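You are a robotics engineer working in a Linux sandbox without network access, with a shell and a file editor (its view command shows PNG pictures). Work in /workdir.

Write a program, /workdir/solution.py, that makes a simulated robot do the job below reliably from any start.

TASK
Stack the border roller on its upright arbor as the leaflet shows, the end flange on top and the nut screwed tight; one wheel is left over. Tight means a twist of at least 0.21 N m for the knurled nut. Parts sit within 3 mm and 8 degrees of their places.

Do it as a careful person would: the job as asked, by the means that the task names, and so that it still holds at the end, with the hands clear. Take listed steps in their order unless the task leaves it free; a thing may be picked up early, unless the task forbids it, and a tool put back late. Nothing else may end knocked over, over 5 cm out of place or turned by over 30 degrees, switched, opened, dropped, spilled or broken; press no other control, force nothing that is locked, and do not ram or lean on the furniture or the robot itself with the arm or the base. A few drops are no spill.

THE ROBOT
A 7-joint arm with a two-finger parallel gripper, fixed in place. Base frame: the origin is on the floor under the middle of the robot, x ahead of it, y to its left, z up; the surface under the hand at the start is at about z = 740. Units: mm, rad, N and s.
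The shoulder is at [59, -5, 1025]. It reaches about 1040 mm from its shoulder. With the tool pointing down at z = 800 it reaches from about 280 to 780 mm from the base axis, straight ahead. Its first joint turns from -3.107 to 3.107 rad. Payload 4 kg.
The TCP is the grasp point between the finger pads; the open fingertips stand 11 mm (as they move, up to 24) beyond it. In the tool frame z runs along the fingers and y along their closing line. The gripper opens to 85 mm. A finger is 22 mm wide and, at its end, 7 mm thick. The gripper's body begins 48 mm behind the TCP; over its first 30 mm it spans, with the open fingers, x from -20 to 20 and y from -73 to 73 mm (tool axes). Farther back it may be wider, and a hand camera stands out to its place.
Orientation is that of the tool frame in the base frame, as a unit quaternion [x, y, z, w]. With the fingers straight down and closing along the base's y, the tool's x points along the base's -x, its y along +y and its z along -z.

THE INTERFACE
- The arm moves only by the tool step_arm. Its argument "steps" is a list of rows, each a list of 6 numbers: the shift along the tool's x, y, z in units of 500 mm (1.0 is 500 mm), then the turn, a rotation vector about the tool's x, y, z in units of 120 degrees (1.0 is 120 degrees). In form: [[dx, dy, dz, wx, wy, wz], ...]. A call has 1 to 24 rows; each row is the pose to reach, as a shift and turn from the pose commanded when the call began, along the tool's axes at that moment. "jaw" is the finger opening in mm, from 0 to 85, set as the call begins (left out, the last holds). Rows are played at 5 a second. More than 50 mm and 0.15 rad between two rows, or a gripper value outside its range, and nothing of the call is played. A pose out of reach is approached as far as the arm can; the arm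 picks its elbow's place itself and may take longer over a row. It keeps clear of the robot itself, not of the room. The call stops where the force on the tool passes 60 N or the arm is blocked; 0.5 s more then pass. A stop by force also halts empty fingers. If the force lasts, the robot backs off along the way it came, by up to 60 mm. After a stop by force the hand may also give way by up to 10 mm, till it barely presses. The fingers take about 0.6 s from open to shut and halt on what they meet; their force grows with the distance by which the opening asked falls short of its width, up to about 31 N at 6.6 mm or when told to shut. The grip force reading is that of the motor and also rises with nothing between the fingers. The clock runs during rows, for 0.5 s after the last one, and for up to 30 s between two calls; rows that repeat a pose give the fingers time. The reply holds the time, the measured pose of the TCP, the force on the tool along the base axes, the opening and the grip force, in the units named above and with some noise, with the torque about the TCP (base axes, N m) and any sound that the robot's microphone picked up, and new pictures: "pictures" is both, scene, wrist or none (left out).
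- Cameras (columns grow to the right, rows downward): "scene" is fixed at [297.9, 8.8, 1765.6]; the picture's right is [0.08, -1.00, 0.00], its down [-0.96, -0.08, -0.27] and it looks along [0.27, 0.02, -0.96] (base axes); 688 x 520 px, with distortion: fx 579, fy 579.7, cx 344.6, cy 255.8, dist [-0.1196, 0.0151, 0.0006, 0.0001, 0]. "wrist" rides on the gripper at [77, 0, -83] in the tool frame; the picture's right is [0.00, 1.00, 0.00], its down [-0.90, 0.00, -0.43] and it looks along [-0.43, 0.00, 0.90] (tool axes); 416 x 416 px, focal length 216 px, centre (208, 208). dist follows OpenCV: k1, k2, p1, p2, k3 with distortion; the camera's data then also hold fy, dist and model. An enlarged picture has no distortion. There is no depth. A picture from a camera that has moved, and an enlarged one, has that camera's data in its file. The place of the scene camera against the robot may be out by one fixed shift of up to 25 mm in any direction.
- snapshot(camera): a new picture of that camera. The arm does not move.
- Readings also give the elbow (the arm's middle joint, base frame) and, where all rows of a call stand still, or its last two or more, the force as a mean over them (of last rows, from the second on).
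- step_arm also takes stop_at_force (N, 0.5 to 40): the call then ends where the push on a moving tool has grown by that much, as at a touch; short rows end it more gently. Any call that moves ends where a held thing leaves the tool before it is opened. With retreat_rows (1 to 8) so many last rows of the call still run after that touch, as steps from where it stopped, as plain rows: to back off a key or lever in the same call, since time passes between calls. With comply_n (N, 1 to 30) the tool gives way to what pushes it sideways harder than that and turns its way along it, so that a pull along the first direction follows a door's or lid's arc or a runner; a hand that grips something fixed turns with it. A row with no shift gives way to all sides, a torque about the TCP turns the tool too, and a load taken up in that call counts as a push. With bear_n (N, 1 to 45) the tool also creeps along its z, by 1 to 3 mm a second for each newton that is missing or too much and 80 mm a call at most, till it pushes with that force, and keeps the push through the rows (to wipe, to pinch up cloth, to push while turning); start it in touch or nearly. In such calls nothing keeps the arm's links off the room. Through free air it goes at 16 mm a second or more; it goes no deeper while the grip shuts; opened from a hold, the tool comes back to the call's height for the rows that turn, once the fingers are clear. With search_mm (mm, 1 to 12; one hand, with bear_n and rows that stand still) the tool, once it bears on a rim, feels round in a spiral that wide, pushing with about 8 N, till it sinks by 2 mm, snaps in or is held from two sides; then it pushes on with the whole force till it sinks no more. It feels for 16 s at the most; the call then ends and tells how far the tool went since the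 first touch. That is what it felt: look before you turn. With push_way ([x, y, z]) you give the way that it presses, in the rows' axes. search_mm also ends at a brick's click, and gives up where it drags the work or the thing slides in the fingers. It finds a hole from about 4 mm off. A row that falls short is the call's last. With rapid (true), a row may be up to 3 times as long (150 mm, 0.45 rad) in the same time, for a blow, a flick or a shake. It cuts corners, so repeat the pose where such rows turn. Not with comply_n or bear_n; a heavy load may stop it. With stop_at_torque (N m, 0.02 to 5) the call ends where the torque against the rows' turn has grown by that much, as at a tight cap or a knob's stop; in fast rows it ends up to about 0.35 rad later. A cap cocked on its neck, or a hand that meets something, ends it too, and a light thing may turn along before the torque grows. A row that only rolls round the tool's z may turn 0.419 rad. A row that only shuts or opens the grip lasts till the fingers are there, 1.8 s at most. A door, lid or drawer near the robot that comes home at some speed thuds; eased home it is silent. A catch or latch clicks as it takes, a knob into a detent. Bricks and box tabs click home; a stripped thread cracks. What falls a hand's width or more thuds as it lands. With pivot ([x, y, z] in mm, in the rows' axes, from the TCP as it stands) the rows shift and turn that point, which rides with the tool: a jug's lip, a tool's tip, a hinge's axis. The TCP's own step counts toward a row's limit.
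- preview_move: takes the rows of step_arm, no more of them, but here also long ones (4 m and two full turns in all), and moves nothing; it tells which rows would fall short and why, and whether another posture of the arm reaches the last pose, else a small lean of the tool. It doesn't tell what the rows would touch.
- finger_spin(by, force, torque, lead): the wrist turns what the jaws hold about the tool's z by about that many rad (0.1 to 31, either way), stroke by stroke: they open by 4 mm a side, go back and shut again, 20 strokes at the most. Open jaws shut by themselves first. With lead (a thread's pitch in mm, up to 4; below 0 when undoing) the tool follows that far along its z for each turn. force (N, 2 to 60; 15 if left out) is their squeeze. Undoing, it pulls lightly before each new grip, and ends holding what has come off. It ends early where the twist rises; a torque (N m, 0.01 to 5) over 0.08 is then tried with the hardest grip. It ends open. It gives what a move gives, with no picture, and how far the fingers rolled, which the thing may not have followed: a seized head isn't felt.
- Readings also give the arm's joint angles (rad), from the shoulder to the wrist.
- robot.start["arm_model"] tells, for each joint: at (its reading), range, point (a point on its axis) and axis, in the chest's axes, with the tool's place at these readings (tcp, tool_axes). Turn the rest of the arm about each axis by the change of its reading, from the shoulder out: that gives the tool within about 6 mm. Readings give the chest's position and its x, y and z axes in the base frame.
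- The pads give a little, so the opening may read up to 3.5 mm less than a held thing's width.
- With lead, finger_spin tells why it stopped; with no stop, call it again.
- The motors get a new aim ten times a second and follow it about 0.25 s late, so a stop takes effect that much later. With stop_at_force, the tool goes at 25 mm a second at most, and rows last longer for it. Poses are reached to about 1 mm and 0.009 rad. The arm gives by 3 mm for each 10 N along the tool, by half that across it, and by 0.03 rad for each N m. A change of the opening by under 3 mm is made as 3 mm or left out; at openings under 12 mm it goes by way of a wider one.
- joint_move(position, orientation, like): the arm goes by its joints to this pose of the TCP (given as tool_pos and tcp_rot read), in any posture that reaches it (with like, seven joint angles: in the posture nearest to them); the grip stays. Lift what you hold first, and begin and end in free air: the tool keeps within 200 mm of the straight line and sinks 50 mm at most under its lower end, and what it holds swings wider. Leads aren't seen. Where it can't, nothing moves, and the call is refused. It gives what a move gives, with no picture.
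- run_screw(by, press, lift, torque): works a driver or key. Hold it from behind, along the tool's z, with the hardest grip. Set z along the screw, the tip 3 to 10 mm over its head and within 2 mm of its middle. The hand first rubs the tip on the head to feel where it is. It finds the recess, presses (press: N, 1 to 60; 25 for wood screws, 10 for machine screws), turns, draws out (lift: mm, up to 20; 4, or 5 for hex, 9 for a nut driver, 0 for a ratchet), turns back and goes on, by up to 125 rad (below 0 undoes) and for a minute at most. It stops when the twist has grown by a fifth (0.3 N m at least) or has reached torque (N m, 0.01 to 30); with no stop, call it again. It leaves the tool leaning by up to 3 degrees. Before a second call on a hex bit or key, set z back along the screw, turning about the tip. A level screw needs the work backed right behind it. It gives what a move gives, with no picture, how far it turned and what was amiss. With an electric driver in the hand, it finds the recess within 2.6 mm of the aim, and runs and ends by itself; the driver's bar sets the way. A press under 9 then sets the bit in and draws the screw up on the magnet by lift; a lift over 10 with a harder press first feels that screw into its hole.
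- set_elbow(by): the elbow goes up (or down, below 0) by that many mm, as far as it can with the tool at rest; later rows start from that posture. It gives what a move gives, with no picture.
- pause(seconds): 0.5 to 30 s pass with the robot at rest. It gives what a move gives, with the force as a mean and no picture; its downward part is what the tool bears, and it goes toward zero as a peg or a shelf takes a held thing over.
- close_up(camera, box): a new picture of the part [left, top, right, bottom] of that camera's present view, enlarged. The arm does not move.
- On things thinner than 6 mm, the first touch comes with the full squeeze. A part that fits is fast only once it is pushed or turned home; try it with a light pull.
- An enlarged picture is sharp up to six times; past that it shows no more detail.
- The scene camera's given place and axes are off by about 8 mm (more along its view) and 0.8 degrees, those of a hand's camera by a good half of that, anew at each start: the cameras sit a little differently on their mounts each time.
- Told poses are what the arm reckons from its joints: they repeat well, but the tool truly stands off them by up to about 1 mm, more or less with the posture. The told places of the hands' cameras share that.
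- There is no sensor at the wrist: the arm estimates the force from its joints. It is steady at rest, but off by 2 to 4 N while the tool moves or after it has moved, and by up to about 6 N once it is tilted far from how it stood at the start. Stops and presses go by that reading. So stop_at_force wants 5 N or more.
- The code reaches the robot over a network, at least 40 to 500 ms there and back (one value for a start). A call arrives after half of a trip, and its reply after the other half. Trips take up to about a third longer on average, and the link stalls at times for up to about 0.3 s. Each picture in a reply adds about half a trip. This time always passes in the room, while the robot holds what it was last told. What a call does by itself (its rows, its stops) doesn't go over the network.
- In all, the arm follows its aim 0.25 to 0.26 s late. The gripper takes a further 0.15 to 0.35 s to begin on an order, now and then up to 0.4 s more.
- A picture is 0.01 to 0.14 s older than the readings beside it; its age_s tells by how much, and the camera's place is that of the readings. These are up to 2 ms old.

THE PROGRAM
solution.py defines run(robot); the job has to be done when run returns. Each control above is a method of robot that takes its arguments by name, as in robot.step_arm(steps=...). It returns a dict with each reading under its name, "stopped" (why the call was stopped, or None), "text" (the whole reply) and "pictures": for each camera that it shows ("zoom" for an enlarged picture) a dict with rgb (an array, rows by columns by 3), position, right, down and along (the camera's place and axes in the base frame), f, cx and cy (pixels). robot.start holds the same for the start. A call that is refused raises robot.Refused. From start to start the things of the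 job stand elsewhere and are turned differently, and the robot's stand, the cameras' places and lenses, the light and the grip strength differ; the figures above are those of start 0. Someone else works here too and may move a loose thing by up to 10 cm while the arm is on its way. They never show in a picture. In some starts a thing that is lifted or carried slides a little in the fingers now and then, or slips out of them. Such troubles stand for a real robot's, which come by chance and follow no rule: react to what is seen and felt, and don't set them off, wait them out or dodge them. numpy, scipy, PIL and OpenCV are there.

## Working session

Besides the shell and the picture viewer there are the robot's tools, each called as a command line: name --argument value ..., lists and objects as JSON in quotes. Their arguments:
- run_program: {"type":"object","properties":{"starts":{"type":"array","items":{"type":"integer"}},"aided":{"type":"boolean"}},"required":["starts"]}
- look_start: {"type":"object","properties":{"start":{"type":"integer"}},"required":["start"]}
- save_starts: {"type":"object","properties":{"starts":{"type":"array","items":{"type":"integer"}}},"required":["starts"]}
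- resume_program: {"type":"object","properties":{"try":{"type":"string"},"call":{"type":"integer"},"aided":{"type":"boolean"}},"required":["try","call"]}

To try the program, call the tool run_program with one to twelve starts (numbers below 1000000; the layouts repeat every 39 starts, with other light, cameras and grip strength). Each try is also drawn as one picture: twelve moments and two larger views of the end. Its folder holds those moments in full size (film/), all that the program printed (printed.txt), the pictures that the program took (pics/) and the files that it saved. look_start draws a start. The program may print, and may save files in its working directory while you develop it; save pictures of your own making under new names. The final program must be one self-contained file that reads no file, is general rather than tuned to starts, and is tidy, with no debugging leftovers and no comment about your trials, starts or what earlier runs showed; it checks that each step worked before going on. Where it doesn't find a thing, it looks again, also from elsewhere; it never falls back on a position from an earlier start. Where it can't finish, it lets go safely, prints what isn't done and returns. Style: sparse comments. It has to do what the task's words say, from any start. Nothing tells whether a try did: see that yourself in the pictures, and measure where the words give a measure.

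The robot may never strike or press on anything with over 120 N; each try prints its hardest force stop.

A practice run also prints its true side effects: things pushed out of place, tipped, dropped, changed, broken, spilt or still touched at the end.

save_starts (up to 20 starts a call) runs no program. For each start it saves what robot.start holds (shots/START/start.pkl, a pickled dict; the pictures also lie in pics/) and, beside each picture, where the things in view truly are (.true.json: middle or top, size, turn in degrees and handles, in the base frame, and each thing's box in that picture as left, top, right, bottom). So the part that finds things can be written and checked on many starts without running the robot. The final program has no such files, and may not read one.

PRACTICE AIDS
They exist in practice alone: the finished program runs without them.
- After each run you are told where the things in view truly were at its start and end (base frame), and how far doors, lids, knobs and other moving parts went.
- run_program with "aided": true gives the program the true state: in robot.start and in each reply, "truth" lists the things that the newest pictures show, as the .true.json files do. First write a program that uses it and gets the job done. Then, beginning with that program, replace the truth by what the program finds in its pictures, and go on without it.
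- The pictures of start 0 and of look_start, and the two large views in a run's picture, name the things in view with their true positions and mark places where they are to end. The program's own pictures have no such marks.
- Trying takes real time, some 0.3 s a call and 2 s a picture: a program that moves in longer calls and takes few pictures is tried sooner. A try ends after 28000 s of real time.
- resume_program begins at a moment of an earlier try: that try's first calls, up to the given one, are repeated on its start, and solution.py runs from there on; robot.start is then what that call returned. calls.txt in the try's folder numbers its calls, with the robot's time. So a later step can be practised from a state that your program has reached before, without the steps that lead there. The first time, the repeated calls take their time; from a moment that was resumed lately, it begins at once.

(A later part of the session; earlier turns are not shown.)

```bash
cd /workdir && cat src/g_job.py
```

```text
SNUG, TIGHT = 0.25, 0.35
OVER_STUD = STUD_TOP + 45
STATIONS = (-160, -250), (-160, 250), (-110, 0), (30, 280), (30, -280), (-150, -520), (-150, 520), (60, 0), (-260, 0)
SIDES = (0, 25), (60, -25), (-60, -25), (0, -25), (120, -25), (-120, -25), (0, 70), (50, 70), (-50, 70), (0, 50), (90, 0)
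Hold = namedtuple("Hold", "part pose width tilt")  # the part as last seen, with the tool's pose and opening then


class Job:
    def __init__(self, robot):
        self.robot = robot
        self.arm = Arm(robot)
        self.bench = Bench(self.arm.kinematics)
        self.to_do = None
        self.hold = None
        self.let_go_at = self.way_out = None

    # Moving

    def plan_way(self, position, rot, detour):
        """The lowest clear way there, by the joints unless a straight one is lower by more than detour."""
        arm, kinematics = self.arm, self.arm.kinematics
        here, axes = arm.aim
        goal = kinematics.posture(position, rot)
        if goal is None or not self.bench.is_clear([goal], arm.width, 6):
            return None
        choices = product((False, True), min(here[2], position[2]) + np.arange(0, 520, 40))
        best, least = None, np.inf
        for cost, straight, level in sorted((straight * detour + level, straight, level) for straight, level in choices):
            if cost >= least:
                break
            leave, arrive = at(here, max(here[2], level)), at(position, max(position[2], level))
            start = kinematics.solve(leave, axes, arm.joints) if leave[2] > here[2] else arm.joints
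            if start is None:
                continue
            end = arrive, rot
            way = kinematics.straight_way(start, (leave, axes), end) if straight else kinematics.joint_way(start, end)
            if way is not None and self.hold:  # parts are carried low
                cost += 3 * max(kinematics.track(way)[:, 2].max() - max(leave[2], arrive[2]), 0)
                cost += 100 * straight * max(kinematics.unease(way[-1]) - kinematics.unease(goal), 0)
            if way is not None and cost < least and self.bench.is_clear(way, arm.width, 35):
                best, least = (leave, arrive, way), cost
        return best

    def travel(self, position, rot):
        """Go up as far as needed, across, and down; False if there is no way or the arm was stopped."""
        self.back_out()
        for detour in (60, 50, 30, 0, 0, 0) if self.hold else (520, 130, 50, 0, 0, 0):
            plan = self.plan_way(position, rot, detour)
            if plan is None:
                break
            leave, arrive, way = plan
            if leave[2] > self.arm.aim[0][2]:
                self.go(leave + UP * 3)
                continue
            there = self.arm.swing(way)
            self.check_hold()
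            return there and (arrive[2] == position[2] or self.go(position, rot))
        return False

    def go(self, position, rot=None, **options):
        done = self.arm.move(position, rot, **options)
        self.check_hold()
        return done

    def back_out(self):
        """Leave a spot that can't be left upwards."""
        if self.way_out is not None:
            self.go(*self.way_out, stride=25)
            self.way_out = None

    def rise_to(self, height):
        if self.arm.aim[0][2] < TABLE + height:
            self.go(at(self.arm.aim[0], TABLE + height))

    def look_from(self, camera, azimuth, tilt):
        rot = lean(azimuth, np.radians(tilt))
        return self.travel(camera - rot.apply(CAMERA_AT), rot)

    # Looking

    def find_arbor(self):
        arm = self.arm
        guesses = [plate[1:3] for plate in find_plates(View(self.robot.start["pictures"]["scene"]))]
        for guess in guesses + list(600 * unit([0, -0.6, 0.6, -1.2, 1.2])[:, :2]):
            if not self.look_from(at(guess, TABLE + 460) - 50 * unit(bearing(guess)), bearing(guess), 15):
                continue
            view = arm.picture()
            for _, *plate in find_plates(view):
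                arbor = Arbor(*plate)
                if arbor.sight(arm.close_up(arbor.foot + circle(12) * 85), [0, 1, 2, 3], WASHER_RADIUS, 16) >= 3:
                    arbor.fit()
                    self.bench.arbor, arm.white = arbor, view.white
                    return
        raise Trouble("the arbor was not found")

    def read_leaflet(self):
        """The wheels from the bottom up."""
        arm, arbor = self.arm, self.bench.arbor
        for aside, turn in ((0, 0), (80, -0.1), (-80, 0.1), (0, 0.5), (0, -0.5)):
            if not self.look_from(arbor.foot + spin(arbor.yaw).apply([-40, aside, 460]), arbor.yaw + turn, 58):
                continue
            leaflet = Leaflet.find(arm.picture(), arbor)
            if leaflet:
                order = [leaflet.read(arm.close_up(leaflet.cell(step)), step) for step in range(1, 8)]
                if all(order) and sum(kind.height for kind in order) == BAR_TOP - COLLAR_TOP:
                    self.bench.leaflet = leaflet
                    return order
        raise Trouble("the leaflet could not be read")

    def gauge_arbor(self):
        """Sight the arbor from all round, which also tells how the camera sits on the hand."""
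        arm, arbor = self.arm, self.bench.arbor
        views = [(-90, 0), (90, 0), (0, 0), (-45, 50), (45, 50), (0, 50), (-20, 30), (20, 30), (-60, 25), (60, 25)]
        studs = 0
        for count, (azimuth, tilt) in enumerate(np.radians(views), 1):
            if not self.travel(arbor.foot + UP * 245, lean(arbor.yaw + azimuth, tilt)):
                continue
            arbor.sight(arm.close_up(arbor.foot + circle(12) * 85), [0, 1, 2, 3], WASHER_RADIUS, 16 if count < 4 else 6)
            arm.mount = arbor.fit()
            if count >= 3:
                studs += arbor.sight(arm.close_up(arbor.foot + UP * STUD_TOP + circle(4) * 25), [4], STUD_RADIUS, 3)
                arm.mount = arbor.fit()
            if count >= 6 and studs >= 2 and np.median(np.abs(arbor.misfits())) < 0.25:
                return
        raise Trouble("the arbor could not be measured")

    def parts_in(self, view):
        return [(score, part) for score, part in find_parts(view) if self.bench.on_table(view, part.top)]

    def survey(self):
        """Find the loose parts anew, from as many places as it takes to see all that are needed."""
        arm, bench = self.arm, self.bench
        known, views, found = bench.parts, [], []
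        arm.grip(85)
        for count, (ahead, aside) in enumerate(STATIONS, 1):
            camera = bench.arbor.foot + spin(bench.arbor.yaw).apply([ahead, aside, 460])
            if self.look_from(camera, (bearing(camera) + bench.arbor.yaw) / 2, 15):
                for box in ([0, 0, 250, 250], [166, 0, 416, 250], [120, 170, 296, 346]):
                    views.append(arm.picture(box))
                    found += self.parts_in(views[-1])
            bench.parts = [part for _, part in distinct(found)]
            if count >= 3 and not bench.missing(self.to_do):
                break
        if bench.area is None:
            bench.area = Delaunay(np.array([part.top for part in bench.parts] + list(bench.arbor.foot + circle(4) * 130))[:, :2])
        else:
            for index, part in enumerate(bench.parts):
                if not any(old.flat and old.kind is part.kind and old.gap(part.middle) < 8 for old in known):
                    bench.parts[index] = self.inspect([part.kind], part.middle, but=part) or part
        if bench.missing(self.to_do):
            self.search(views)
        askew = [part for part in bench.parts if not part.flat]
        bench.parts += [old for old in known if old.flat and any(old.gap(part.middle) < 50 for part in askew)
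                        and all(old.kind is not part.kind or old.gap(part.middle) > 30 for part in bench.parts)]

    def search(self, views):
        """Look for missing parts at the likeliest of the blots in these views."""
        bench = self.bench
        near = bench.arbor.foot if self.let_go_at is None else self.let_go_at

        def promise(blot):
            strength, spot = blot
            doubts = [bench.room_at(spot) < 0, bench.area.find_simplex(spot[:2], tol=0.2) < 0]
            return strength * 0.3 ** sum(doubts) / (150 + np.linalg.norm((spot - near)[:2]))

        blots = [blot for view in views for blot in find_blots(view) if bench.on_table(view, blot[1])]
        spots = [spot for _, spot in sorted(blots, key=promise, reverse=True)]
        for _ in range(6):
            if spots and bench.missing(self.to_do):
                spot = spots[0]
                bench.parts += filter(None, [self.inspect(bench.missing(self.to_do), spot)])
                spots = [other for other in spots if np.linalg.norm(other - spot) > 35]

    def inspect(self, kinds, spot, but=None):
        """Look at a spot from several sides for a part of one of these kinds, however it lies."""
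        spot, views = at(spot, TABLE + 20), []
        for azimuth, tilt in np.radians(SIDES):
            rot = lean(bearing(spot) + azimuth, tilt)
            camera = spot - 270 * (rot * CAMERA_AXES).apply(UP)
            if len(views) < 4 and self.travel(camera - rot.apply(CAMERA_AT), rot):
                views.append(self.arm.close_up(spot + circle(12) * 70))
        for kind in kinds if views else ():
            part = find_pose(views, kind, spot)
            if part and self.bench.clearance(part.middle[None], but) > 0:
                return Part.lying(part.kind, part.top, part.rot) if part.level else part
        return None

    def glance(self):
        """Bring the flat parts in view up to date, and return them."""
        askew = [part for part in self.bench.parts if not part.flat]
        seen = [new for _, new in self.parts_in(self.arm.picture()) if all(new.gap(old.middle) > 30 for old in askew)]
        self.bench.parts = [old for old in self.bench.parts if all(old.gap(new.middle) > 30 for new in seen)] + seen
        return seen

    def measure(self, part, span, sway):
        view = self.arm.close_up(part.ring(part.kind.radius + span[0] + 8))
        self.bench.arbor.blank_out(view, part.top[2])
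        return fit_face(view, part, span, sway)

    def threaded(self, kind, height):
        """A part of this kind on the arbor with its base at this height, as the arm reckons it."""
        arbor = self.bench.arbor
        return Part(kind, arbor.as_told(arbor.foot + UP * (height + kind.height), self.arm.chain), spin(arbor.yaw))

    def find_on_arbor(self, kind):
        """The part of this kind that is on the arbor above the stack, or None."""
        arm, arbor = self.arm, self.bench.arbor
        for turn in (0, 0.6, -0.6):
            if self.travel(arbor.foot + UP * OVER_STUD, lean(arbor.yaw + turn, tool_tilt(kind))):
                for height in np.arange(self.bench.stack_top + 4, STUD_TOP + 10, 24):
                    part = self.measure(self.threaded(kind, height), (5, 14), 0.02)
                    if part:
                        return part
        return None

    # Holding

    def carried(self):
        return self.hold.part.moved(self.hold.pose, self.arm.pose)

    def over_arbor(self, part):
        return part.gap(self.bench.arbor.foot) < 10 and part.bottom[2] < TABLE + STUD_TOP - 3

    def check_hold(self):
        if self.hold and (self.arm.width < self.hold.width - 6 or "left the tool" in (self.arm.stopped or "")):
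            raise Lost

    def in_hand(self):
        """The held part as it is seen now."""
        guess = self.carried()
        if self.over_arbor(guess):
            part = self.measure(guess, (1.5, 6), 0.003) or self.measure(guess, (3, 12), 0.03)
        else:
            sway = 0.003 if guess.kind is NUT else 0.05
            part = self.measure(guess, (8, 8), sway) or self.measure(guess, (20, 20), 5 * sway)
        if part is None or abs(np.arccos(-part.axis @ self.arm.pose[1].apply(UP)) - self.hold.tilt) > 0.35:
            raise Lost
        self.hold = self.hold._replace(part=part, pose=self.arm.pose)
        return part

    def grasp(self, grip):
        """Take the part and lift it; False, with the hand back up, if it is not as it was seen."""
        arm, bench, part = self.arm, self.bench, grip.part
        width, across = 2 * part.kind.radius, grip.rot.apply([0, 1, 0])
        hand, way_in = grip.rot.apply(hand_shape(width + SPARE)), unit_length(UP - across * across[2])
        arm.grip(width + SPARE)
        entry = grip.side_entry or (grip.position + way_in * 130, grip.rot)
        there = self.travel(*entry)
        bench.parts = [other for other in bench.parts if other.gap(part.middle) > 1]
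        seen = self.glance() if there else []
        if part.flat or not there:
            part = next((new for new in seen if new.kind is part.kind and new.gap(part.middle) < 8), None)
        if part is None:
            return False
        bench.parts = [other for other in bench.parts if other.gap(part.middle) > 25]
        freedom = ((6, 0), 0.003) if part.level else ((6, 6), 0.02)
        for rise, options in ((40, {}), (0, dict(stride=5, stop_at_force=8))):
            if part:
                position = grip.position + part.middle - grip.part.middle
                there = bench.clearance(position + hand) > -1 and self.go(position + way_in * rise, grip.rot, **options)
                part = there and self.measure(part, *freedom)
        if part:
            arm.grip(0)
        if not part or abs(arm.width - width) > 5:
            arm.grip(width + SPARE)
            if arm.aim[0][2] < grip.position[2] + 25:
                self.go(grip.position + way_in * 40)
            self.go(*entry)
            return False
        self.hold, self.way_out = Hold(part, arm.pose, arm.width, grip.tilt), grip.side_entry
        self.go(arm.aim[0] + UP * LIFT)
        self.back_out()
        return True

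    def let_go(self):
        part = self.carried()
        self.hold, self.let_go_at = None, part.middle
        self.arm.grip(2 * part.kind.radius + SPARE)

    def set_down(self):
        """Put what the fingers hold on the table, where it can be taken well."""
        part = self.carried()
        grip = self.bench.free_place(part, min(self.hold.tilt, LEANING))
        if not (grip and self.travel(grip.position + UP * LIFT, grip.rot)):
            raise Trouble(f"there is no free place for the {part.kind.name}")
        for stride, force in ((4, 8), (2, 10)):
            self.go(grip.position - UP, stride=stride, stop_at_force=force)
        self.let_go()
        self.bench.parts.append(grip.part)
        self.go(self.arm.aim[0] + UP * 80)

    def free_hand(self):
        """Let go without dropping anything: on the arbor, or else on the table."""
        if self.hold and not self.over_arbor(self.carried()):
            self.arm.grip(0)
            self.hold = self.hold._replace(width=self.arm.width)
            if self.arm.width > 5:
                with suppress(Lost):
                    self.set_down()
        if self.hold:
            self.let_go()

    def fetch(self, kind):
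        """Lift a part of this kind; one that can't be taken as the arbor needs it is moved first."""
        bench = self.bench
        for _ in range(8):
            grip = bench.best_grip(kind)
            if grip is None:
                self.survey()
            elif not self.grasp(grip):
                bench.failed_grips.append(grip)
                if kind in bench.missing(self.to_do):
                    self.survey()
            elif grip.part.kind is kind and grip.tilt == tool_tilt(kind):
                return
            else:
                self.set_down()
        raise Trouble(f"no {kind.name} could be picked up")

    def bring_near(self):
        """Carry the held part low over the table to a free spot beside the arbor."""
        arm, bench = self.arm, self.bench
        here, rot = arm.aim
        away = at(here - bench.arbor.foot, 0)
        for distance in np.arange(120, np.linalg.norm(away) - 40, 20):
            spot = at(bench.arbor.foot, here[2]) + distance * away / np.linalg.norm(away)
            if bench.room_at(spot) > self.hold.part.kind.radius + 45 and arm.kinematics.reaches(spot + UP * 200, rot):
                way = arm.kinematics.straight_way(arm.joints, arm.aim, (spot, rot))
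                if way and bench.is_clear(way, arm.width, 12):
                    self.go(spot, stride=25)
                    return

    # Stacking

    def pose_on_arbor(self, part, height):
        """The tool's pose that has the held part level on the arbor's axis, its base at this height."""
        position, rot = self.arm.pose
        goal = self.threaded(part.kind, height)
        turn = -facing(part.rot.inv() * rot)
        if not part.kind.bore:
            turn -= wrap(turn, np.pi / 2)
        shift = goal.rot * spin(turn) * part.rot.inv()
        return goal.top + shift.apply(position - part.top), shift * rot

    def line_up(self, height, tolerance):
        """Bring the held part onto the arbor's axis at this height."""
        for _ in range(4):
            part = self.in_hand()
            position, rot = self.pose_on_arbor(part, height)
            shift, turn = position - self.arm.pose[0], rot * self.arm.pose[1].inv()
            if abs(shift[2]) < 2.5:
                if part.gap(self.threaded(part.kind, height).top) < tolerance and turn.magnitude() < 0.035:
                    return
                position, rot = self.arm.aim[0] + shift, turn * self.arm.aim[1]
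            self.go(position, rot, stride=15, stop_at_force=12)

    def thread(self, kind, seat):
        """Lower the held part over the arbor, as far as it will go towards its seat."""
        arm, mouth = self.arm, STUD_TOP if kind.bore else BAR_TOP
        self.bring_near()
        if not self.travel(*self.pose_on_arbor(self.in_hand(), OVER_STUD)):
            raise Lost
        self.line_up(STUD_TOP + 5, 0.5 if kind.bore else 1.0)
        for force in (10, 12, 14, 17, 20, 24):
            for goal, stride in ((mouth + 3, 5), (mouth - 10, 1.5), (seat + 3, 5), (seat - 1, 1.5)):
                drop = self.carried().bottom[2] - TABLE - max(goal, seat - 1)
                if drop > 1 and not self.go(arm.aim[0] - UP * drop, stride=stride, stop_at_force=force):
                    break
            height = self.in_hand().bottom[2] - TABLE
            if kind.bore and height > mouth - 4:
                arm.feel_down()
                self.check_hold()
                height = self.in_hand().bottom[2] - TABLE
            if height < seat + (4 if kind is NUT else 2.5):
                return
            at_mouth = height > mouth - 8
            self.go(at(arm.aim[0], arm.pose[0][2] + (6 if at_mouth else 1)))
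            if at_mouth:
                self.line_up(height + 6, 0.4)

    def stack(self, kind):
        """Put a part of this kind on the arbor and see that it sits there."""
        bench = self.bench
        seat = THREAD_TOP if kind is NUT else bench.stack_top
        for _ in range(6):
            with suppress(Lost):
                self.fetch(kind)
                self.thread(kind, seat)
            part, low = None, self.hold and self.over_arbor(self.carried())
            self.free_hand()
            if low:
                part = self.measure(self.threaded(kind, seat), (1, 6), 0.003)
                self.rise_to(OVER_STUD)
            if part is None and np.linalg.norm((self.arm.pose[0] - bench.arbor.foot)[:2]) < 110:
                part = self.find_on_arbor(kind)
            if part is None:
                self.survey()
            elif part.bottom[2] < TABLE + seat + (4 if kind is NUT else 3):
                return
            else:
                bench.parts.append(part)
        raise Trouble(f"the {kind.name} does not go down the arbor")

    def screw_nut(self):
        arm, home = self.arm, self.bench.stack_top
        height = THREAD_TOP
        for _ in range(10):
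            if not self.go(*grip_pose(self.threaded(NUT, height), 0, 0), stride=5, stop_at_force=15):
                continue
            snug = arm.screw(12, SNUG)
            nut = self.measure(self.threaded(NUT, height), (0.5, 8), 0.003) or self.find_on_arbor(NUT)
            if nut is None:
                raise Trouble("the nut has come off the stud")
            height = np.clip(nut.bottom[2] - TABLE, home, THREAD_TOP)
            if snug and height > home + 3:
                arm.screw(-3, TIGHT)
            elif snug:
                arm.screw(1.5, TIGHT)
                if arm.screw(1.5, SNUG):
                    return
        raise Trouble("the nut does not come tight")

    def work(self):
        self.find_arbor()
        self.to_do = self.read_leaflet() + [FLANGE, NUT]
        self.gauge_arbor()
        self.survey()
        while self.to_do[0] is not NUT:
            self.stack(self.to_do[0])
            self.bench.stack_top += self.to_do.pop(0).height
        self.stack(NUT)
        self.screw_nut()

    def withdraw(self):
        with suppress(Trouble, self.robot.Refused):
            self.free_hand()
            self.arm.grip(max(self.arm.width, 50))
            self.rise_to(OVER_STUD + 80)


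def run(robot):
    job = Job(robot)
    try:
        job.work()
    except (Trouble, robot.Refused) as trouble:
        left = ", ".join(kind.name for kind in job.to_do) if job.to_do else "all parts"
        print(f"Not done: {left}; {trouble}")
    job.withdraw()
```

```bash
cd /workdir && cat dev/z_debug.py | head -70; sed -n 545,720p runs/027_start43/trace.txt | cut -c1-170
```

```text
import pickle, traceback, time
np.set_printoptions(suppress=True, linewidth=200, precision=2)
LOG = []; OUT = open('trace.txt', 'w'); JOB = []
def say(*a):
    print(*a, file=OUT); OUT.flush()
def keep(tag, view, *extra):
    d = {k: v for k, v in view.__dict__.items() if k != 'debug'}; d['rgb'] = cv2.imencode('.png', np.nan_to_num(view.rgb).astype('u1'))[1]; d['nan'] = np.packbits(np.isnan(view.rgb[..., 0]))
    LOG.append((tag, d, extra)); return len(LOG) - 1
def P(p): return None if p is None else f"{p.kind.name[:6]}{'^' if p.kind.hub else ''} {p.top} yaw {np.degrees(bearing(p.rot.apply([1,0,0]))):.1f} tilt {np.degrees(p.tilt):.1f}"
_take = Arm.take
def take(self, reply):
    _take(self, reply)
    say(f"  t={reply['time']:.1f} {self.pose[0]} w={self.width} F={self.force} q={self.joints} {self.stopped or ''}", *[f'{k}={v}' for k, v in reply.items() if k not in ('stopped','text','time','tool_pos','tcp_rot','contact_force','torque','width','finger_force','joint angles','elbow','pictures','truth','_tool','chest position','chest axes','arm_model','mean force',"joints allow a turn about the tool's z of")])
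Arm.take = take
_fit = fit_face
def fit_face(view, part, span, sway):
    r = _fit(view, part, span, sway)
    i = keep('fit', view, (part.kind.name + '^' * bool(part.kind.hub), part.top, part.rot), span, sway)
    q = view.debug[6]
    say(f"  fit#{i}", 'OK' if r else 'FAIL', P(q), 'moved', q.top - part.top, np.array(view.debug[:3]))
    return r
_find = find_parts
def find_parts(view):
    global fit_face
    f = fit_face; fit_face = _fit
    try: r = _find(view)
    finally: fit_face = f
    i = keep('find', view)
    say(f"  find#{i}", [(p.kind.name[:3], round(float(s), 2), *p.top[:2].round().astype(int).tolist()) for s, p in r]); return r
_lp = likeliest_pose; LAST = []
def likeliest_pose(*a):
    r = _lp(*a); LAST[:] = r; return r
_fp = find_pose
def find_pose(views, kind, spot):
    r = _fp(views, kind, spot); sc, g = LAST
    idx = [keep('side', v, kind.name, spot) for v in views]
    say(f"  pose#{idx}", spot, f'{sc:.2f}', 'OK' if r else 'NONE', P(r or g), (r or g).middle); return r
_read = Leaflet.read
def read(self, view, step):
    r = _read(self, view, step); i = keep('read', view, self.foot, self.yaw, step)
    say(f"  read#{i}", step, r and r.name, np.array(list(view.debug.values()))); return r
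Leaflet.read = read
_lf = Leaflet.find.__func__
def lf(cls, view, arbor):
    r = _lf(cls, view, arbor); i = keep('leaflet', view, arbor.foot, arbor.yaw); say(f"  leaflet#{i}", view.debug, r and (r.foot, np.degrees(r.yaw))); return r
Leaflet.find = classmethod(lf)
_sight = Arbor.sight
def sight(self, view, which, radius, span):
    r = _sight(self, view, which, radius, span); i = keep('sight', view, self.foot, self.yaw, which); say(f"  sight#{i}", which, r); return r
Arbor.sight = sight
def traced(name):
    f = getattr(Job, name)
    def g(self, *a, **k):
        show = [x.name if isinstance(x, Kind) else f"grip cost {x.cost:.2f} az {np.degrees(facing(x.rot)):.0f} tilt {np.degrees(x.tilt):.0f} {P(x.part)} {x.side_entry and x.side_entry[0]}" if isinstance(x, Grip) else x if isinstance(x, (int, float)) else '' for x in a]
        say('>', name, *show)
        try: r = f(self, *a, **k)
        except Lost:
            say('< LOST in', name); raise
        if name == 'gauge_arbor':
            b = self.bench.arbor; say('  arbor', b.foot, np.degrees(b.yaw), b.mount, np.degrees(b.offsets), np.abs(b.misfits()).mean())
        if name == 'survey': say('  parts', [P(p) for p in self.bench.parts])
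        if r is False: say('<', name, r)
        return r
    setattr(Job, name, g)
for n, f in list(vars(Job).items()):
    if callable(f) and n not in ('__init__', 'go', 'check_hold', 'measure', 'parts_in', 'pose_for', 'pose_on_arbor', 'in_hand', 'look_from', 'work', 'travel', 'carried', 'over_arbor', 'threaded', 'rise_to', 'plan_way', 'back_out'): traced(n)
_init = Job.__init__
def init(self, robot):
  find#132 [('knu', 0.95, 744, -89)]
  t=631.2 [737.4 -94.1 805.7] w=48.3 F=[2.  0.7 1.4] q=[-0.68  1.04 -0.41  1.49 -1.07  0.5   2.11] 
  fit#133 OK knurle^ [744.93 -87.96 755.  ] yaw -89.2 tilt 0.2 moved [-0.16  0.02  0.  ] [1.   0.77 1.  ]
  t=634.1 [737.3 -94.2 765.1] w=48.3 F=[ 1.9 -0.1  1.5] q=[-0.69  1.13 -0.43  1.48 -1.12  0.46  2.21] 
  fit#134 OK knurle^ [745.23 -87.87 755.  ] yaw -89.2 tilt 0.4 moved [ 0.29  0.1  -0.  ] [1.   0.56 1.  ]
  t=636.1 [737.4 -94.2 765.6] w=31.2 F=[ 1.8 -0.2  1.5] q=[-0.69  1.13 -0.43  1.48 -1.12  0.46  2.21] 
  t=637.2 [736.2 -93.6 810.9] w=31.2 F=[ 2.3  0.9 -0.6] q=[-0.68  1.03 -0.4   1.5  -1.08  0.51  2.1 ] 
> set_down
  t=640.4 [736.5 -93.4 973.4] w=31.2 F=[ 0.5 -0.6 -1.2] q=[-0.6   0.73 -0.26  1.42 -0.9   0.76  1.69] 
  swing to [-0.05  1.11  0.02  0.62  0.61  1.78  1.38] 70
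  swing to [-0.35  0.82 -0.09  0.94 -0.13  1.28  1.24] 36
  swing to [-0.49  0.74 -0.16  1.21 -0.49  0.97  1.39] 19
  t=643.5 [ 718.  -113.8  966.1] w=31.2 F=[ 0.1 -0.4 -0.4] q=[-0.49  0.74 -0.17  1.21 -0.49  0.96  1.39] 
  swing to [-0.35  0.82 -0.09  0.94 -0.13  1.28  1.24] 18
  t=645.5 [ 694.5 -139.3  955.4] w=31.2 F=[ 2.8  1.2 -0.3] q=[-0.34  0.81 -0.08  0.94 -0.14  1.28  1.25] 
  swing to [-0.05  1.11  0.02  0.62  0.61  1.78  1.38] 35
  swing to [-0.2   0.95 -0.04  0.69  0.2   1.6   1.26] 18
  t=647.3 [ 667.6 -168.4  944.7] w=31.2 F=[-0.7  0.7  0.2] q=[-0.2   0.95 -0.04  0.69  0.2   1.59  1.26] 
  swing to [-0.05  1.11  0.02  0.62  0.61  1.78  1.38] 18
  t=649.4 [ 633.6 -205.5  930.9] w=31.2 F=[ 0.  -0.8 -0.1] q=[-0.04  1.11  0.03  0.61  0.6   1.78  1.39] 
  t=651.5 [ 633.6 -205.   811.2] w=31.2 F=[ 2.2  0.7 -0.9] q=[-0.04  1.23  0.03  0.73  0.58  1.58  1.25] 
  t=654.6 [ 634.1 -206.1  768.4] w=31.2 F=[-0.7  1.   5.2] q=[-0.04  1.3   0.03  0.73  0.58  1.53  1.22] 
  t=655.5 [ 634.1 -206.1  768.4] w=31.2 F=[-0.8  1.   5.2] q=[-0.04  1.3   0.03  0.73  0.58  1.53  1.21] 
> let_go
  t=658.1 [ 633.9 -205.9  768.7] w=48.9 F=[1.7 0.2 3. ] q=[-0.04  1.29  0.03  0.74  0.58  1.53  1.21] 
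  t=659.2 [ 633.  -205.4  844.9] w=48.3 F=[ 0.2 -1.2 -0.2] q=[-0.04  1.18  0.04  0.73  0.58  1.62  1.28] 
> grasp grip cost 3.44 az 250 tilt 50 knurle [ 622.64 -228.74  756.  ] yaw 50.2 tilt 90.0 None
  t=660.5 [ 633.1 -205.7  843.8] w=48.3 F=[-0.1 -1.5  0. ] q=[-0.04  1.19  0.04  0.73  0.58  1.62  1.28] 
< grasp False
> survey
  t=663.3 [ 633.2 -205.8  843.9] w=85.2 F=[ 0.5 -1.1 -0.8] q=[-0.04  1.19  0.03  0.72  0.58  1.63  1.29] 
  t=664.9 [ 632.8 -205.7  927.7] w=85.2 F=[ 1.1  0.6 -1. ] q=[-0.04  1.11  0.04  0.63  0.58  1.77  1.39] 
  swing to [-0.64  0.15 -0.01  1.56 -0.11  1.2   0.42] 51
  t=668.7 [ 439.1 -239.  1100. ] w=85.2 F=[ 1.4 -0.4  0.5] q=[-0.61  0.14  0.03  1.56 -0.12  1.19  0.43] 
  find#135 []
  find#136 []
  find#137 []
  swing to [ 0.64  0.14  0.01  1.56  0.1   1.19 -0.41] 40
  t=675.1 [ 438.4  237.  1099.8] w=85.2 F=[2.8 0.2 0.2] q=[ 0.63  0.14  0.    1.56  0.11  1.19 -0.42] 
  find#138 [('dot', 0.8, 611, 226)]
  find#139 [('dot', 0.99, 611, 225)]
  find#140 []
  swing to [-0.    0.09 -0.    1.63 -0.    1.17  0.01] 21
  t=680.2 [ 486.9   -1.2 1099.7] w=85.2 F=[1.4 1.7 0.3] q=[ 0.01  0.08  0.03  1.63 -0.01  1.16  0.02] 
  find#141 [('dot', 0.95, 609, 226)]
  find#142 []
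  find#143 []
  swing to [ 0.49  0.6   0.02  0.88  0.06  1.41 -0.28] 29
  t=685.4 [ 628.1  269.7 1099.9] w=85.2 F=[ 2.2  1.2 -0.4] q=[ 0.47  0.6  -0.02  0.89  0.09  1.4  -0.29] 
  find#144 [('dot', 0.95, 610, 223)]
  find#145 [('dot', 0.96, 610, 223)]
  find#146 [('dot', 0.98, 611, 224)]
  swing to [-0.49  0.61 -0.02  0.88 -0.06  1.41  0.28] 30
  t=691.1 [ 629.  -270.5 1099.8] w=85.2 F=[ 1.7 -0.7  0.8] q=[-0.48  0.61  0.01  0.87 -0.09  1.41  0.29] 
  find#147 []
  find#148 []
  find#149 []
  swing to [-0.99  0.65 -0.04  0.8  -0.12  1.47  0.56] 16
  t=696.3 [ 452.8 -499.  1100.5] w=85.2 F=[ 1.1 -0.2  0.2] q=[-0.98  0.65 -0.03  0.79 -0.12  1.48  0.56] 
  find#150 [('knu', 0.73, 624, -228)]
  find#151 []
  find#152 []
> inspect  
  swing to [-0.41  0.49 -0.02  1.74 -0.03  0.47  0.07] 41
  t=702.5 [ 593.7 -216.3  922.7] w=85.2 F=[ 2.  -1.6  1.2] q=[-0.4   0.49 -0.01  1.74 -0.03  0.48  0.07] 
  t=704.0 [ 593.8 -216.2  931.7] w=85.2 F=[1.2 0.1 1.4] q=[-0.4   0.48 -0.01  1.73 -0.03  0.5   0.07] 
  swing to [-0.03  0.64 -0.05  1.45  0.54  1.05  1.46] 43
  t=709.0 [ 605.9 -125.4  928.7] w=85.2 F=[ 1.8 -0.2  0.6] q=[-0.04  0.64 -0.07  1.45  0.55  1.05  1.45] 
  t=710.7 [ 606.2 -126.1  888.8] w=85.2 F=[ 0.8 -0.9  0. ] q=[-0.03  0.69 -0.05  1.5   0.57  0.96  1.4 ] 
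  t=712.4 [ 605.6 -126.7  931.9] w=85.2 F=[ 0.7 -0.9  1.7] q=[-0.04  0.63 -0.07  1.45  0.55  1.06  1.45] 
  swing to [-0.75  0.72  0.04  1.44 -0.55  1.02 -1.36] 79
  t=721.5 [ 544.4 -295.1  889.3] w=85.2 F=[-0.1  0.8 -0.7] q=[-0.73  0.71  0.09  1.44 -0.58  1.03 -1.34] 
  t=723.9 [ 544.2 -294.8 1015.4] w=85.2 F=[ 1.9 -0.3  0.1] q=[-0.72  0.59  0.1   1.24 -0.5   1.32 -1.51] 
  swing to [-1.08  1.02  0.13  1.72  1.75 -1.39 -0.4 ] 96
  swing to [-0.9   0.8   0.11  1.48  0.64 -0.05 -0.95] 49
  swing to [-0.81  0.7   0.11  1.36  0.07  0.63 -1.23] 25
  t=726.9 [ 474.  -545.9  924.4] w=85.2 F=[1.4 0.6 1.3] q=[-0.79  0.7   0.14  1.36  0.02  0.64 -1.2 ] 
  swing to [-0.9   0.8   0.11  1.48  0.64 -0.05 -0.95] 25
  t=729.9 [ 495.7 -650.7  917.6] w=85.2 F=[3.6 1.4 0.5] q=[-0.92  0.81  0.09  1.48  0.52 -0.04 -0.83] 
  swing to [-1.08  1.02  0.13  1.72  1.75 -1.39 -0.4 ] 48
  swing to [-0.99  0.91  0.12  1.61  1.21 -0.73 -0.67] 25
  t=732.7 [ 561.5 -536.9  866.6] w=85.2 F=[ 2.2 -2.2  0.5] q=[-1.    0.91  0.11  1.6   1.22 -0.73 -0.67] 
  swing to [-1.08  1.02  0.13  1.72  1.75 -1.39 -0.4 ] 24
  t=735.7 [ 504.2 -296.9  852.2] w=85.2 F=[2.9 0.4 1.4] q=[-1.08  1.01  0.12  1.72  1.76 -1.38 -0.4 ] 
  fit#153 OK knurle [ 621.99 -228.87  757.19] yaw -22.7 tilt 90.2 moved [-0.77  0.13  0.65] [0.71 0.67 1.  ]
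  pose#[154, 155, 156, 157] [ 623.67 -227.98  760.  ] 0.68 OK knurle^ [ 627.76 -215.03  757.24] yaw -22.7 tilt 89.8 [ 624.87 -221.95  757.21]
  parts ['dot wh [610.87 224.5  762.  ] yaw 5.0 tilt 0.0', 'knurle^ [ 627.76 -215.03  757.24] yaw -22.7 tilt 89.8']
> grasp grip cost 5.97 az 247 tilt 90 knurle [ 621.99 -228.87  757.19] yaw -22.7 tilt 90.2 None
  t=741.2 [ 504.3 -297.   852. ] w=48.3 F=[2.8 0.4 1.4] q=[-1.08  1.01  0.12  1.72  1.76 -1.38 -0.4 ] 
  swing to [-0.39  1.19  0.04  0.32 -0.04  1.85 -1.57] 192
  swing to [-0.84  0.6  -0.36  1.94 -0.2   0.05 -0.05] 97
  swing to [-0.88  0.62 -0.23  2.05  1.08 -0.33 -1.04] 49
  swing to [-0.97  0.76  0.    2.05  1.36 -0.89 -0.71] 25
  t=744.1 [ 537.9 -284.   862.2] w=48.3 F=[ 1.7 -1.3  0.8] q=[-0.98  0.77 -0.01  2.04  1.37 -0.88 -0.71] 
  swing to [-0.88  0.62 -0.23  2.05  1.08 -0.33 -1.04] 25
  t=746.7 [ 565.2 -277.   870.6] w=48.3 F=[3.  1.5 0.6] q=[-0.9   0.62 -0.26  2.04  1.07 -0.32 -1.02] 
  swing to [-0.84  0.6  -0.36  1.94 -0.2   0.05 -0.05] 49
  swing to [-1.04  0.66 -0.53  2.01  0.49 -0.1  -0.49] 25
  t=749.5 [ 567.7 -274.2  871.4] w=48.3 F=[2.9 0.2 0.1] q=[-1.04  0.66 -0.52  2.01  0.56 -0.1  -0.56] 
  swing to [-0.84  0.6  -0.36  1.94 -0.2   0.05 -0.05] 25
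  t=752.3 [ 576.6 -269.6  872.7] w=48.3 F=[ 2.4 -1.6  0.9] q=[-0.85  0.61 -0.37  1.94 -0.21  0.04 -0.03] 
  swing to [-0.39  1.19  0.04  0.32 -0.04  1.85 -1.57] 96
  swing to [-0.34  0.69  0.1   1.43 -0.    0.79 -0.98] 49
  swing to [-0.46  0.58  0.04  1.77 -0.21  0.33 -0.41] 25
  t=754.4 [ 591.7 -263.4  879.2] w=48.3 F=[1.5 1.9 0.1] q=[-0.47  0.58  0.03  1.77 -0.21  0.33 -0.41] 
  swing to [-0.34  0.69  0.1   1.43 -0.    0.79 -0.98] 25
  t=757.0 [ 612.  -255.8  884.3] w=48.3 F=[-0.1  1.2  1.9] q=[-0.33  0.69  0.12  1.44 -0.02  0.78 -0.96] 
  swing to [-0.39  1.19  0.04  0.32 -0.04  1.85 -1.57] 48
  swing to [-0.35  0.91  0.08  0.92 -0.01  1.35 -1.33] 25
  t=759.6 [ 634.9 -247.2  891.4] w=48.3 F=[1.9 0.3 0.4] q=[-0.34  0.91  0.1   0.92 -0.02  1.35 -1.32] 
  swing to [-0.39  1.19  0.04  0.32 -0.04  1.85 -1.57] 24
  t=762.1 [ 651.1 -241.4  896.3] w=48.3 F=[ 0.2  0.1 -0.2] q=[-0.39  1.19  0.06  0.31 -0.06  1.85 -1.56] 
> glance
  find#158 []
  t=764.3 [ 632.7 -233.5  809.1] w=48.3 F=[ 2.4  0.4 -1.1] q=[-0.38  1.14  0.06  0.71 -0.06  1.51 -1.55] 
  fit#159 OK knurle [ 623.38 -227.63  753.52] yaw -21.5 tilt 90.1 moved [ 1.4   1.25 -3.67] [1.   0.88 1.  ]
  t=767.3 [ 625.7 -228.6  767.3] w=48.3 F=[0.3 1.3 4.2] q=[-0.37  1.17  0.06  0.8  -0.06  1.39 -1.55] 
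  fit#160 OK knurle [ 623.56 -227.63  754.5 ] yaw -21.7 tilt 90.2 moved [ 0.17 -0.    0.98] [1.  0.9 1. ]
  t=769.2 [ 626.  -229.2  767.4] w=31.2 F=[ 1.8 -0.1  3.8] q=[-0.37  1.16  0.06  0.8  -0.06  1.39 -1.55] 
  t=770.4 [ 625.3 -228.5  811.2] w=31.2 F=[0.9 0.  0.3] q=[-0.36  1.11  0.07  0.77 -0.06  1.48 -1.55] 
> set_down
  t=772.4 [ 625.7 -228.4  893.7] w=31.2 F=[ 2.2  0.2 -0.9] q=[-0.36  1.05  0.08  0.64 -0.06  1.67 -1.55] 
  swing to [-0.73  0.58 -0.06  2.13  1.17 -0.6  -0.51] 82
  swing to [-0.55  0.81  0.01  1.4   0.56  0.52 -1.02] 42
  t=777.1 [ 607.8 -436.2  863. ] w=30.9 F=[ 2.2  0.4 -1.8] q=[-0.57  0.81 -0.02  1.4   0.6   0.53 -1.05] 
  swing to [-0.73  0.58 -0.06  2.13  1.17 -0.6  -0.51] 41
  t=781.3 [ 575.2 -203.4  892.2] w=30.9 F=[ 3.  -0.7  1.3] q=[-0.76  0.58 -0.09  2.13  1.17 -0.58 -0.49] 
  t=782.4 [ 575.3 -202.8  812.7] w=30.9 F=[ 1.7 -1.1  0.1] q=[-0.69  0.79  0.    2.15  0.93 -0.75 -0.2 ] 
  t=785.6 [ 575.7 -203.1  766.3] w=30.9 F=[1.9 0.6 0.3] q=[-0.67  0.92  0.02  2.14  0.85 -0.83 -0.09] 
  t=786.5 [ 575.8 -203.   766.7] w=30.9 F=[2.  0.6 0.4] q=[-0.67  0.92  0.02  2.14  0.85 -0.83 -0.09] 
> let_go
  t=788.0 [ 575.7 -203.1  766.8] w=48.0 F=[2.  0.5 1. ] q=[-0.67  0.92  0.02  2.14  0.85 -0.83 -0.09] 
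  t=789.1 [ 575.5 -202.7  846.4] w=48.0 F=[ 1.4 -0.1  1. ] q=[-0.72  0.7  -0.04  2.15  1.01 -0.67 -0.29] 
> grasp grip cost 0.01 az -18 tilt 0 knurle [ 585.15 -201.67  755.  ] yaw 0.0 tilt 0.0 None
  t=790.2 [ 575.8 -202.9  846.7] w=48.0 F=[1.8 0.  1.2] q=[-0.72  0.7  -0.05  2.15  1.01 -0.67 -0.3 ] 
  t=791.5 [ 575.3 -202.8  889.3] w=48.0 F=[2.8 1.4 0.5] q=[-0.74  0.59 -0.08  2.13  1.16 -0.59 -0.48] 
  swing to [-0.37  0.72 -0.    1.29  0.    1.13  0.05] 60
  swing to [-0.55  0.66 -0.04  1.7   0.57  0.28 -0.21] 31
  t=795.1 [ 589.7 -352.8  872.1] w=48.0 F=[ 2.  -1.5  0.5] q=[-0.56  0.66 -0.05  1.7   0.56  0.29 -0.2 ] 
  swing to [-0.37  0.72 -0.    1.29  0.    1.13  0.05] 30
  t=798.5 [ 585.7 -201.5  896.8] w=48.0 F=[ 0.2 -1.  -0.3] q=[-0.38  0.72 -0.02  1.29  0.01  1.13  0.04] 
> glance
  find#161 [('knu', 0.97, 577, -207)]
< grasp False
> grasp grip cost 1.23 az -42 tilt 0 knurle [ 577.42 -207.15  755.  ] yaw 0.0 tilt 0.0 None
  t=800.2 [ 585.7 -201.9  897.1] w=48.0 F=[ 0.2 -1.   0. ] q=[-0.38  0.72 -0.02  1.28  0.01  1.13  0.05] 
  swing to [-0.37  0.71  0.02  1.31 -0.02  1.12 -0.34] 11
  t=802.4 [ 577.2 -207.4  897.8] w=48.0 F=[0.6 0.1 0.2] q=[-0.36  0.71  0.05  1.31 -0.04  1.12 -0.32] 
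> glance
  find#162 [('knu', 0.94, 576, -207)]
  t=804.4 [ 576.4 -207.6  807.5] w=48.0 F=[ 0.6 -0.4  1. ] q=[-0.36  0.82  0.04  1.41 -0.05  0.91 -0.31] 
  fit#163 OK knurle [ 576.26 -206.84  755.  ] yaw 0.0 tilt 0.3 moved [0.05 0.12 0.  ] [1. 1. 1.]
  t=807.3 [ 576.1 -207.2  766.8] w=48.0 F=[ 0.4 -0.5  0.4] q=[-0.36  0.89  0.04  1.43 -0.05  0.82 -0.3 ] 
  fit#164 OK knurle [ 576.18 -206.77  755.  ] yaw 0.0 tilt 0.7 moved [-0.08  0.07 -0.  ] [1. 1. 1.]
  t=809.8 [ 576.3 -207.3  767.3] w=31.5 F=[ 0.4 -0.6  0.4] q=[-0.36  0.89  0.04  1.44 -0.05  0.82 -0.3 ] 
  t=811.0 [ 576.3 -207.   812.3] w=0.0 F=[ 0.1  0.6 -0.9] q=[-0.36  0.81  0.05  1.41 -0.05  0.92 -0.31] stopped in row 2: the held thing left the tool; the commanded pose
< LOST in grasp
< LOST in fetch
> free_hand
  t=812.0 [ 576.3 -207.   812.2] w=0.0 F=[ 0.   0.5 -0.9] q=[-0.36  0.81  0.05  1.41 -0.05  0.92 -0.31] 
> let_go
  t=813.5 [ 576.2 -207.   812.2] w=48.9 F=[ 0.   0.6 -0.9] q=[-0.36  0.81  0.05  1.41 -0.05  0.92 -0.31] 
> survey
  t=815.1 [ 576.2 -207.   812.2] w=85.2 F=[ 0.1  0.5 -1. ] q=[-0.36  0.81  0.05  1.41 -0.05  0.92 -0.31] 
  t=816.4 [ 575.9 -206.5  855.9] w=85.2 F=[1.6 0.8 0.2] q=[-0.35  0.75  0.05  1.37 -0.05  1.02 -0.31] 
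  swing to [-0.64  0.15 -0.01  1.56 -0.11  1.2   0.42] 27
  t=819.8 [ 439.5 -238.4 1100.2] w=85.2 F=[ 1.4 -0.3 -1.6] q=[-0.64  0.15 -0.01  1.55 -0.11  1.2   0.42] 
  find#165 [('knu', 1.0, 575, -208)]
  find#166 [('knu', 0.67, 575, -212)]
  find#167 []
  swing to [ 0.64  0.14  0.01  1.56  0.1   1.19 -0.41] 40
  t=826.2 [ 438.3  237.3 1100.2] w=85.2 F=[ 1.5 -0.5  0.3] q=[ 0.61  0.14 -0.02  1.56  0.11  1.2  -0.42] 
  find#168 [('dot', 0.47, 607, 227)]
  find#169 [('dot', 0.96, 610, 225)]
  find#170 []
  swing to [-0.    0.09 -0.    1.63 -0.    1.17  0.01] 21
```

```bash
cd /workdir && awk 'length>120{print FILENAME": "FNR": "length}' src/*.py
```

```text
src/d_parts.py: 4: 122
src/d_parts.py: 134: 122
src/d_parts.py: 168: 128
src/d_parts.py: 185: 144
src/d_poses.py: 22: 122
src/d_poses.py: 30: 122
src/d_poses.py: 53: 123
src/d_sheet.py: 28: 126
src/e_arm.py: 102: 121
src/f_bench.py: 70: 138
src/f_bench.py: 106: 122
src/f_bench.py: 123: 123
src/g_job.py: 6: 121
src/g_job.py: 30: 121
src/g_job.py: 147: 129
```

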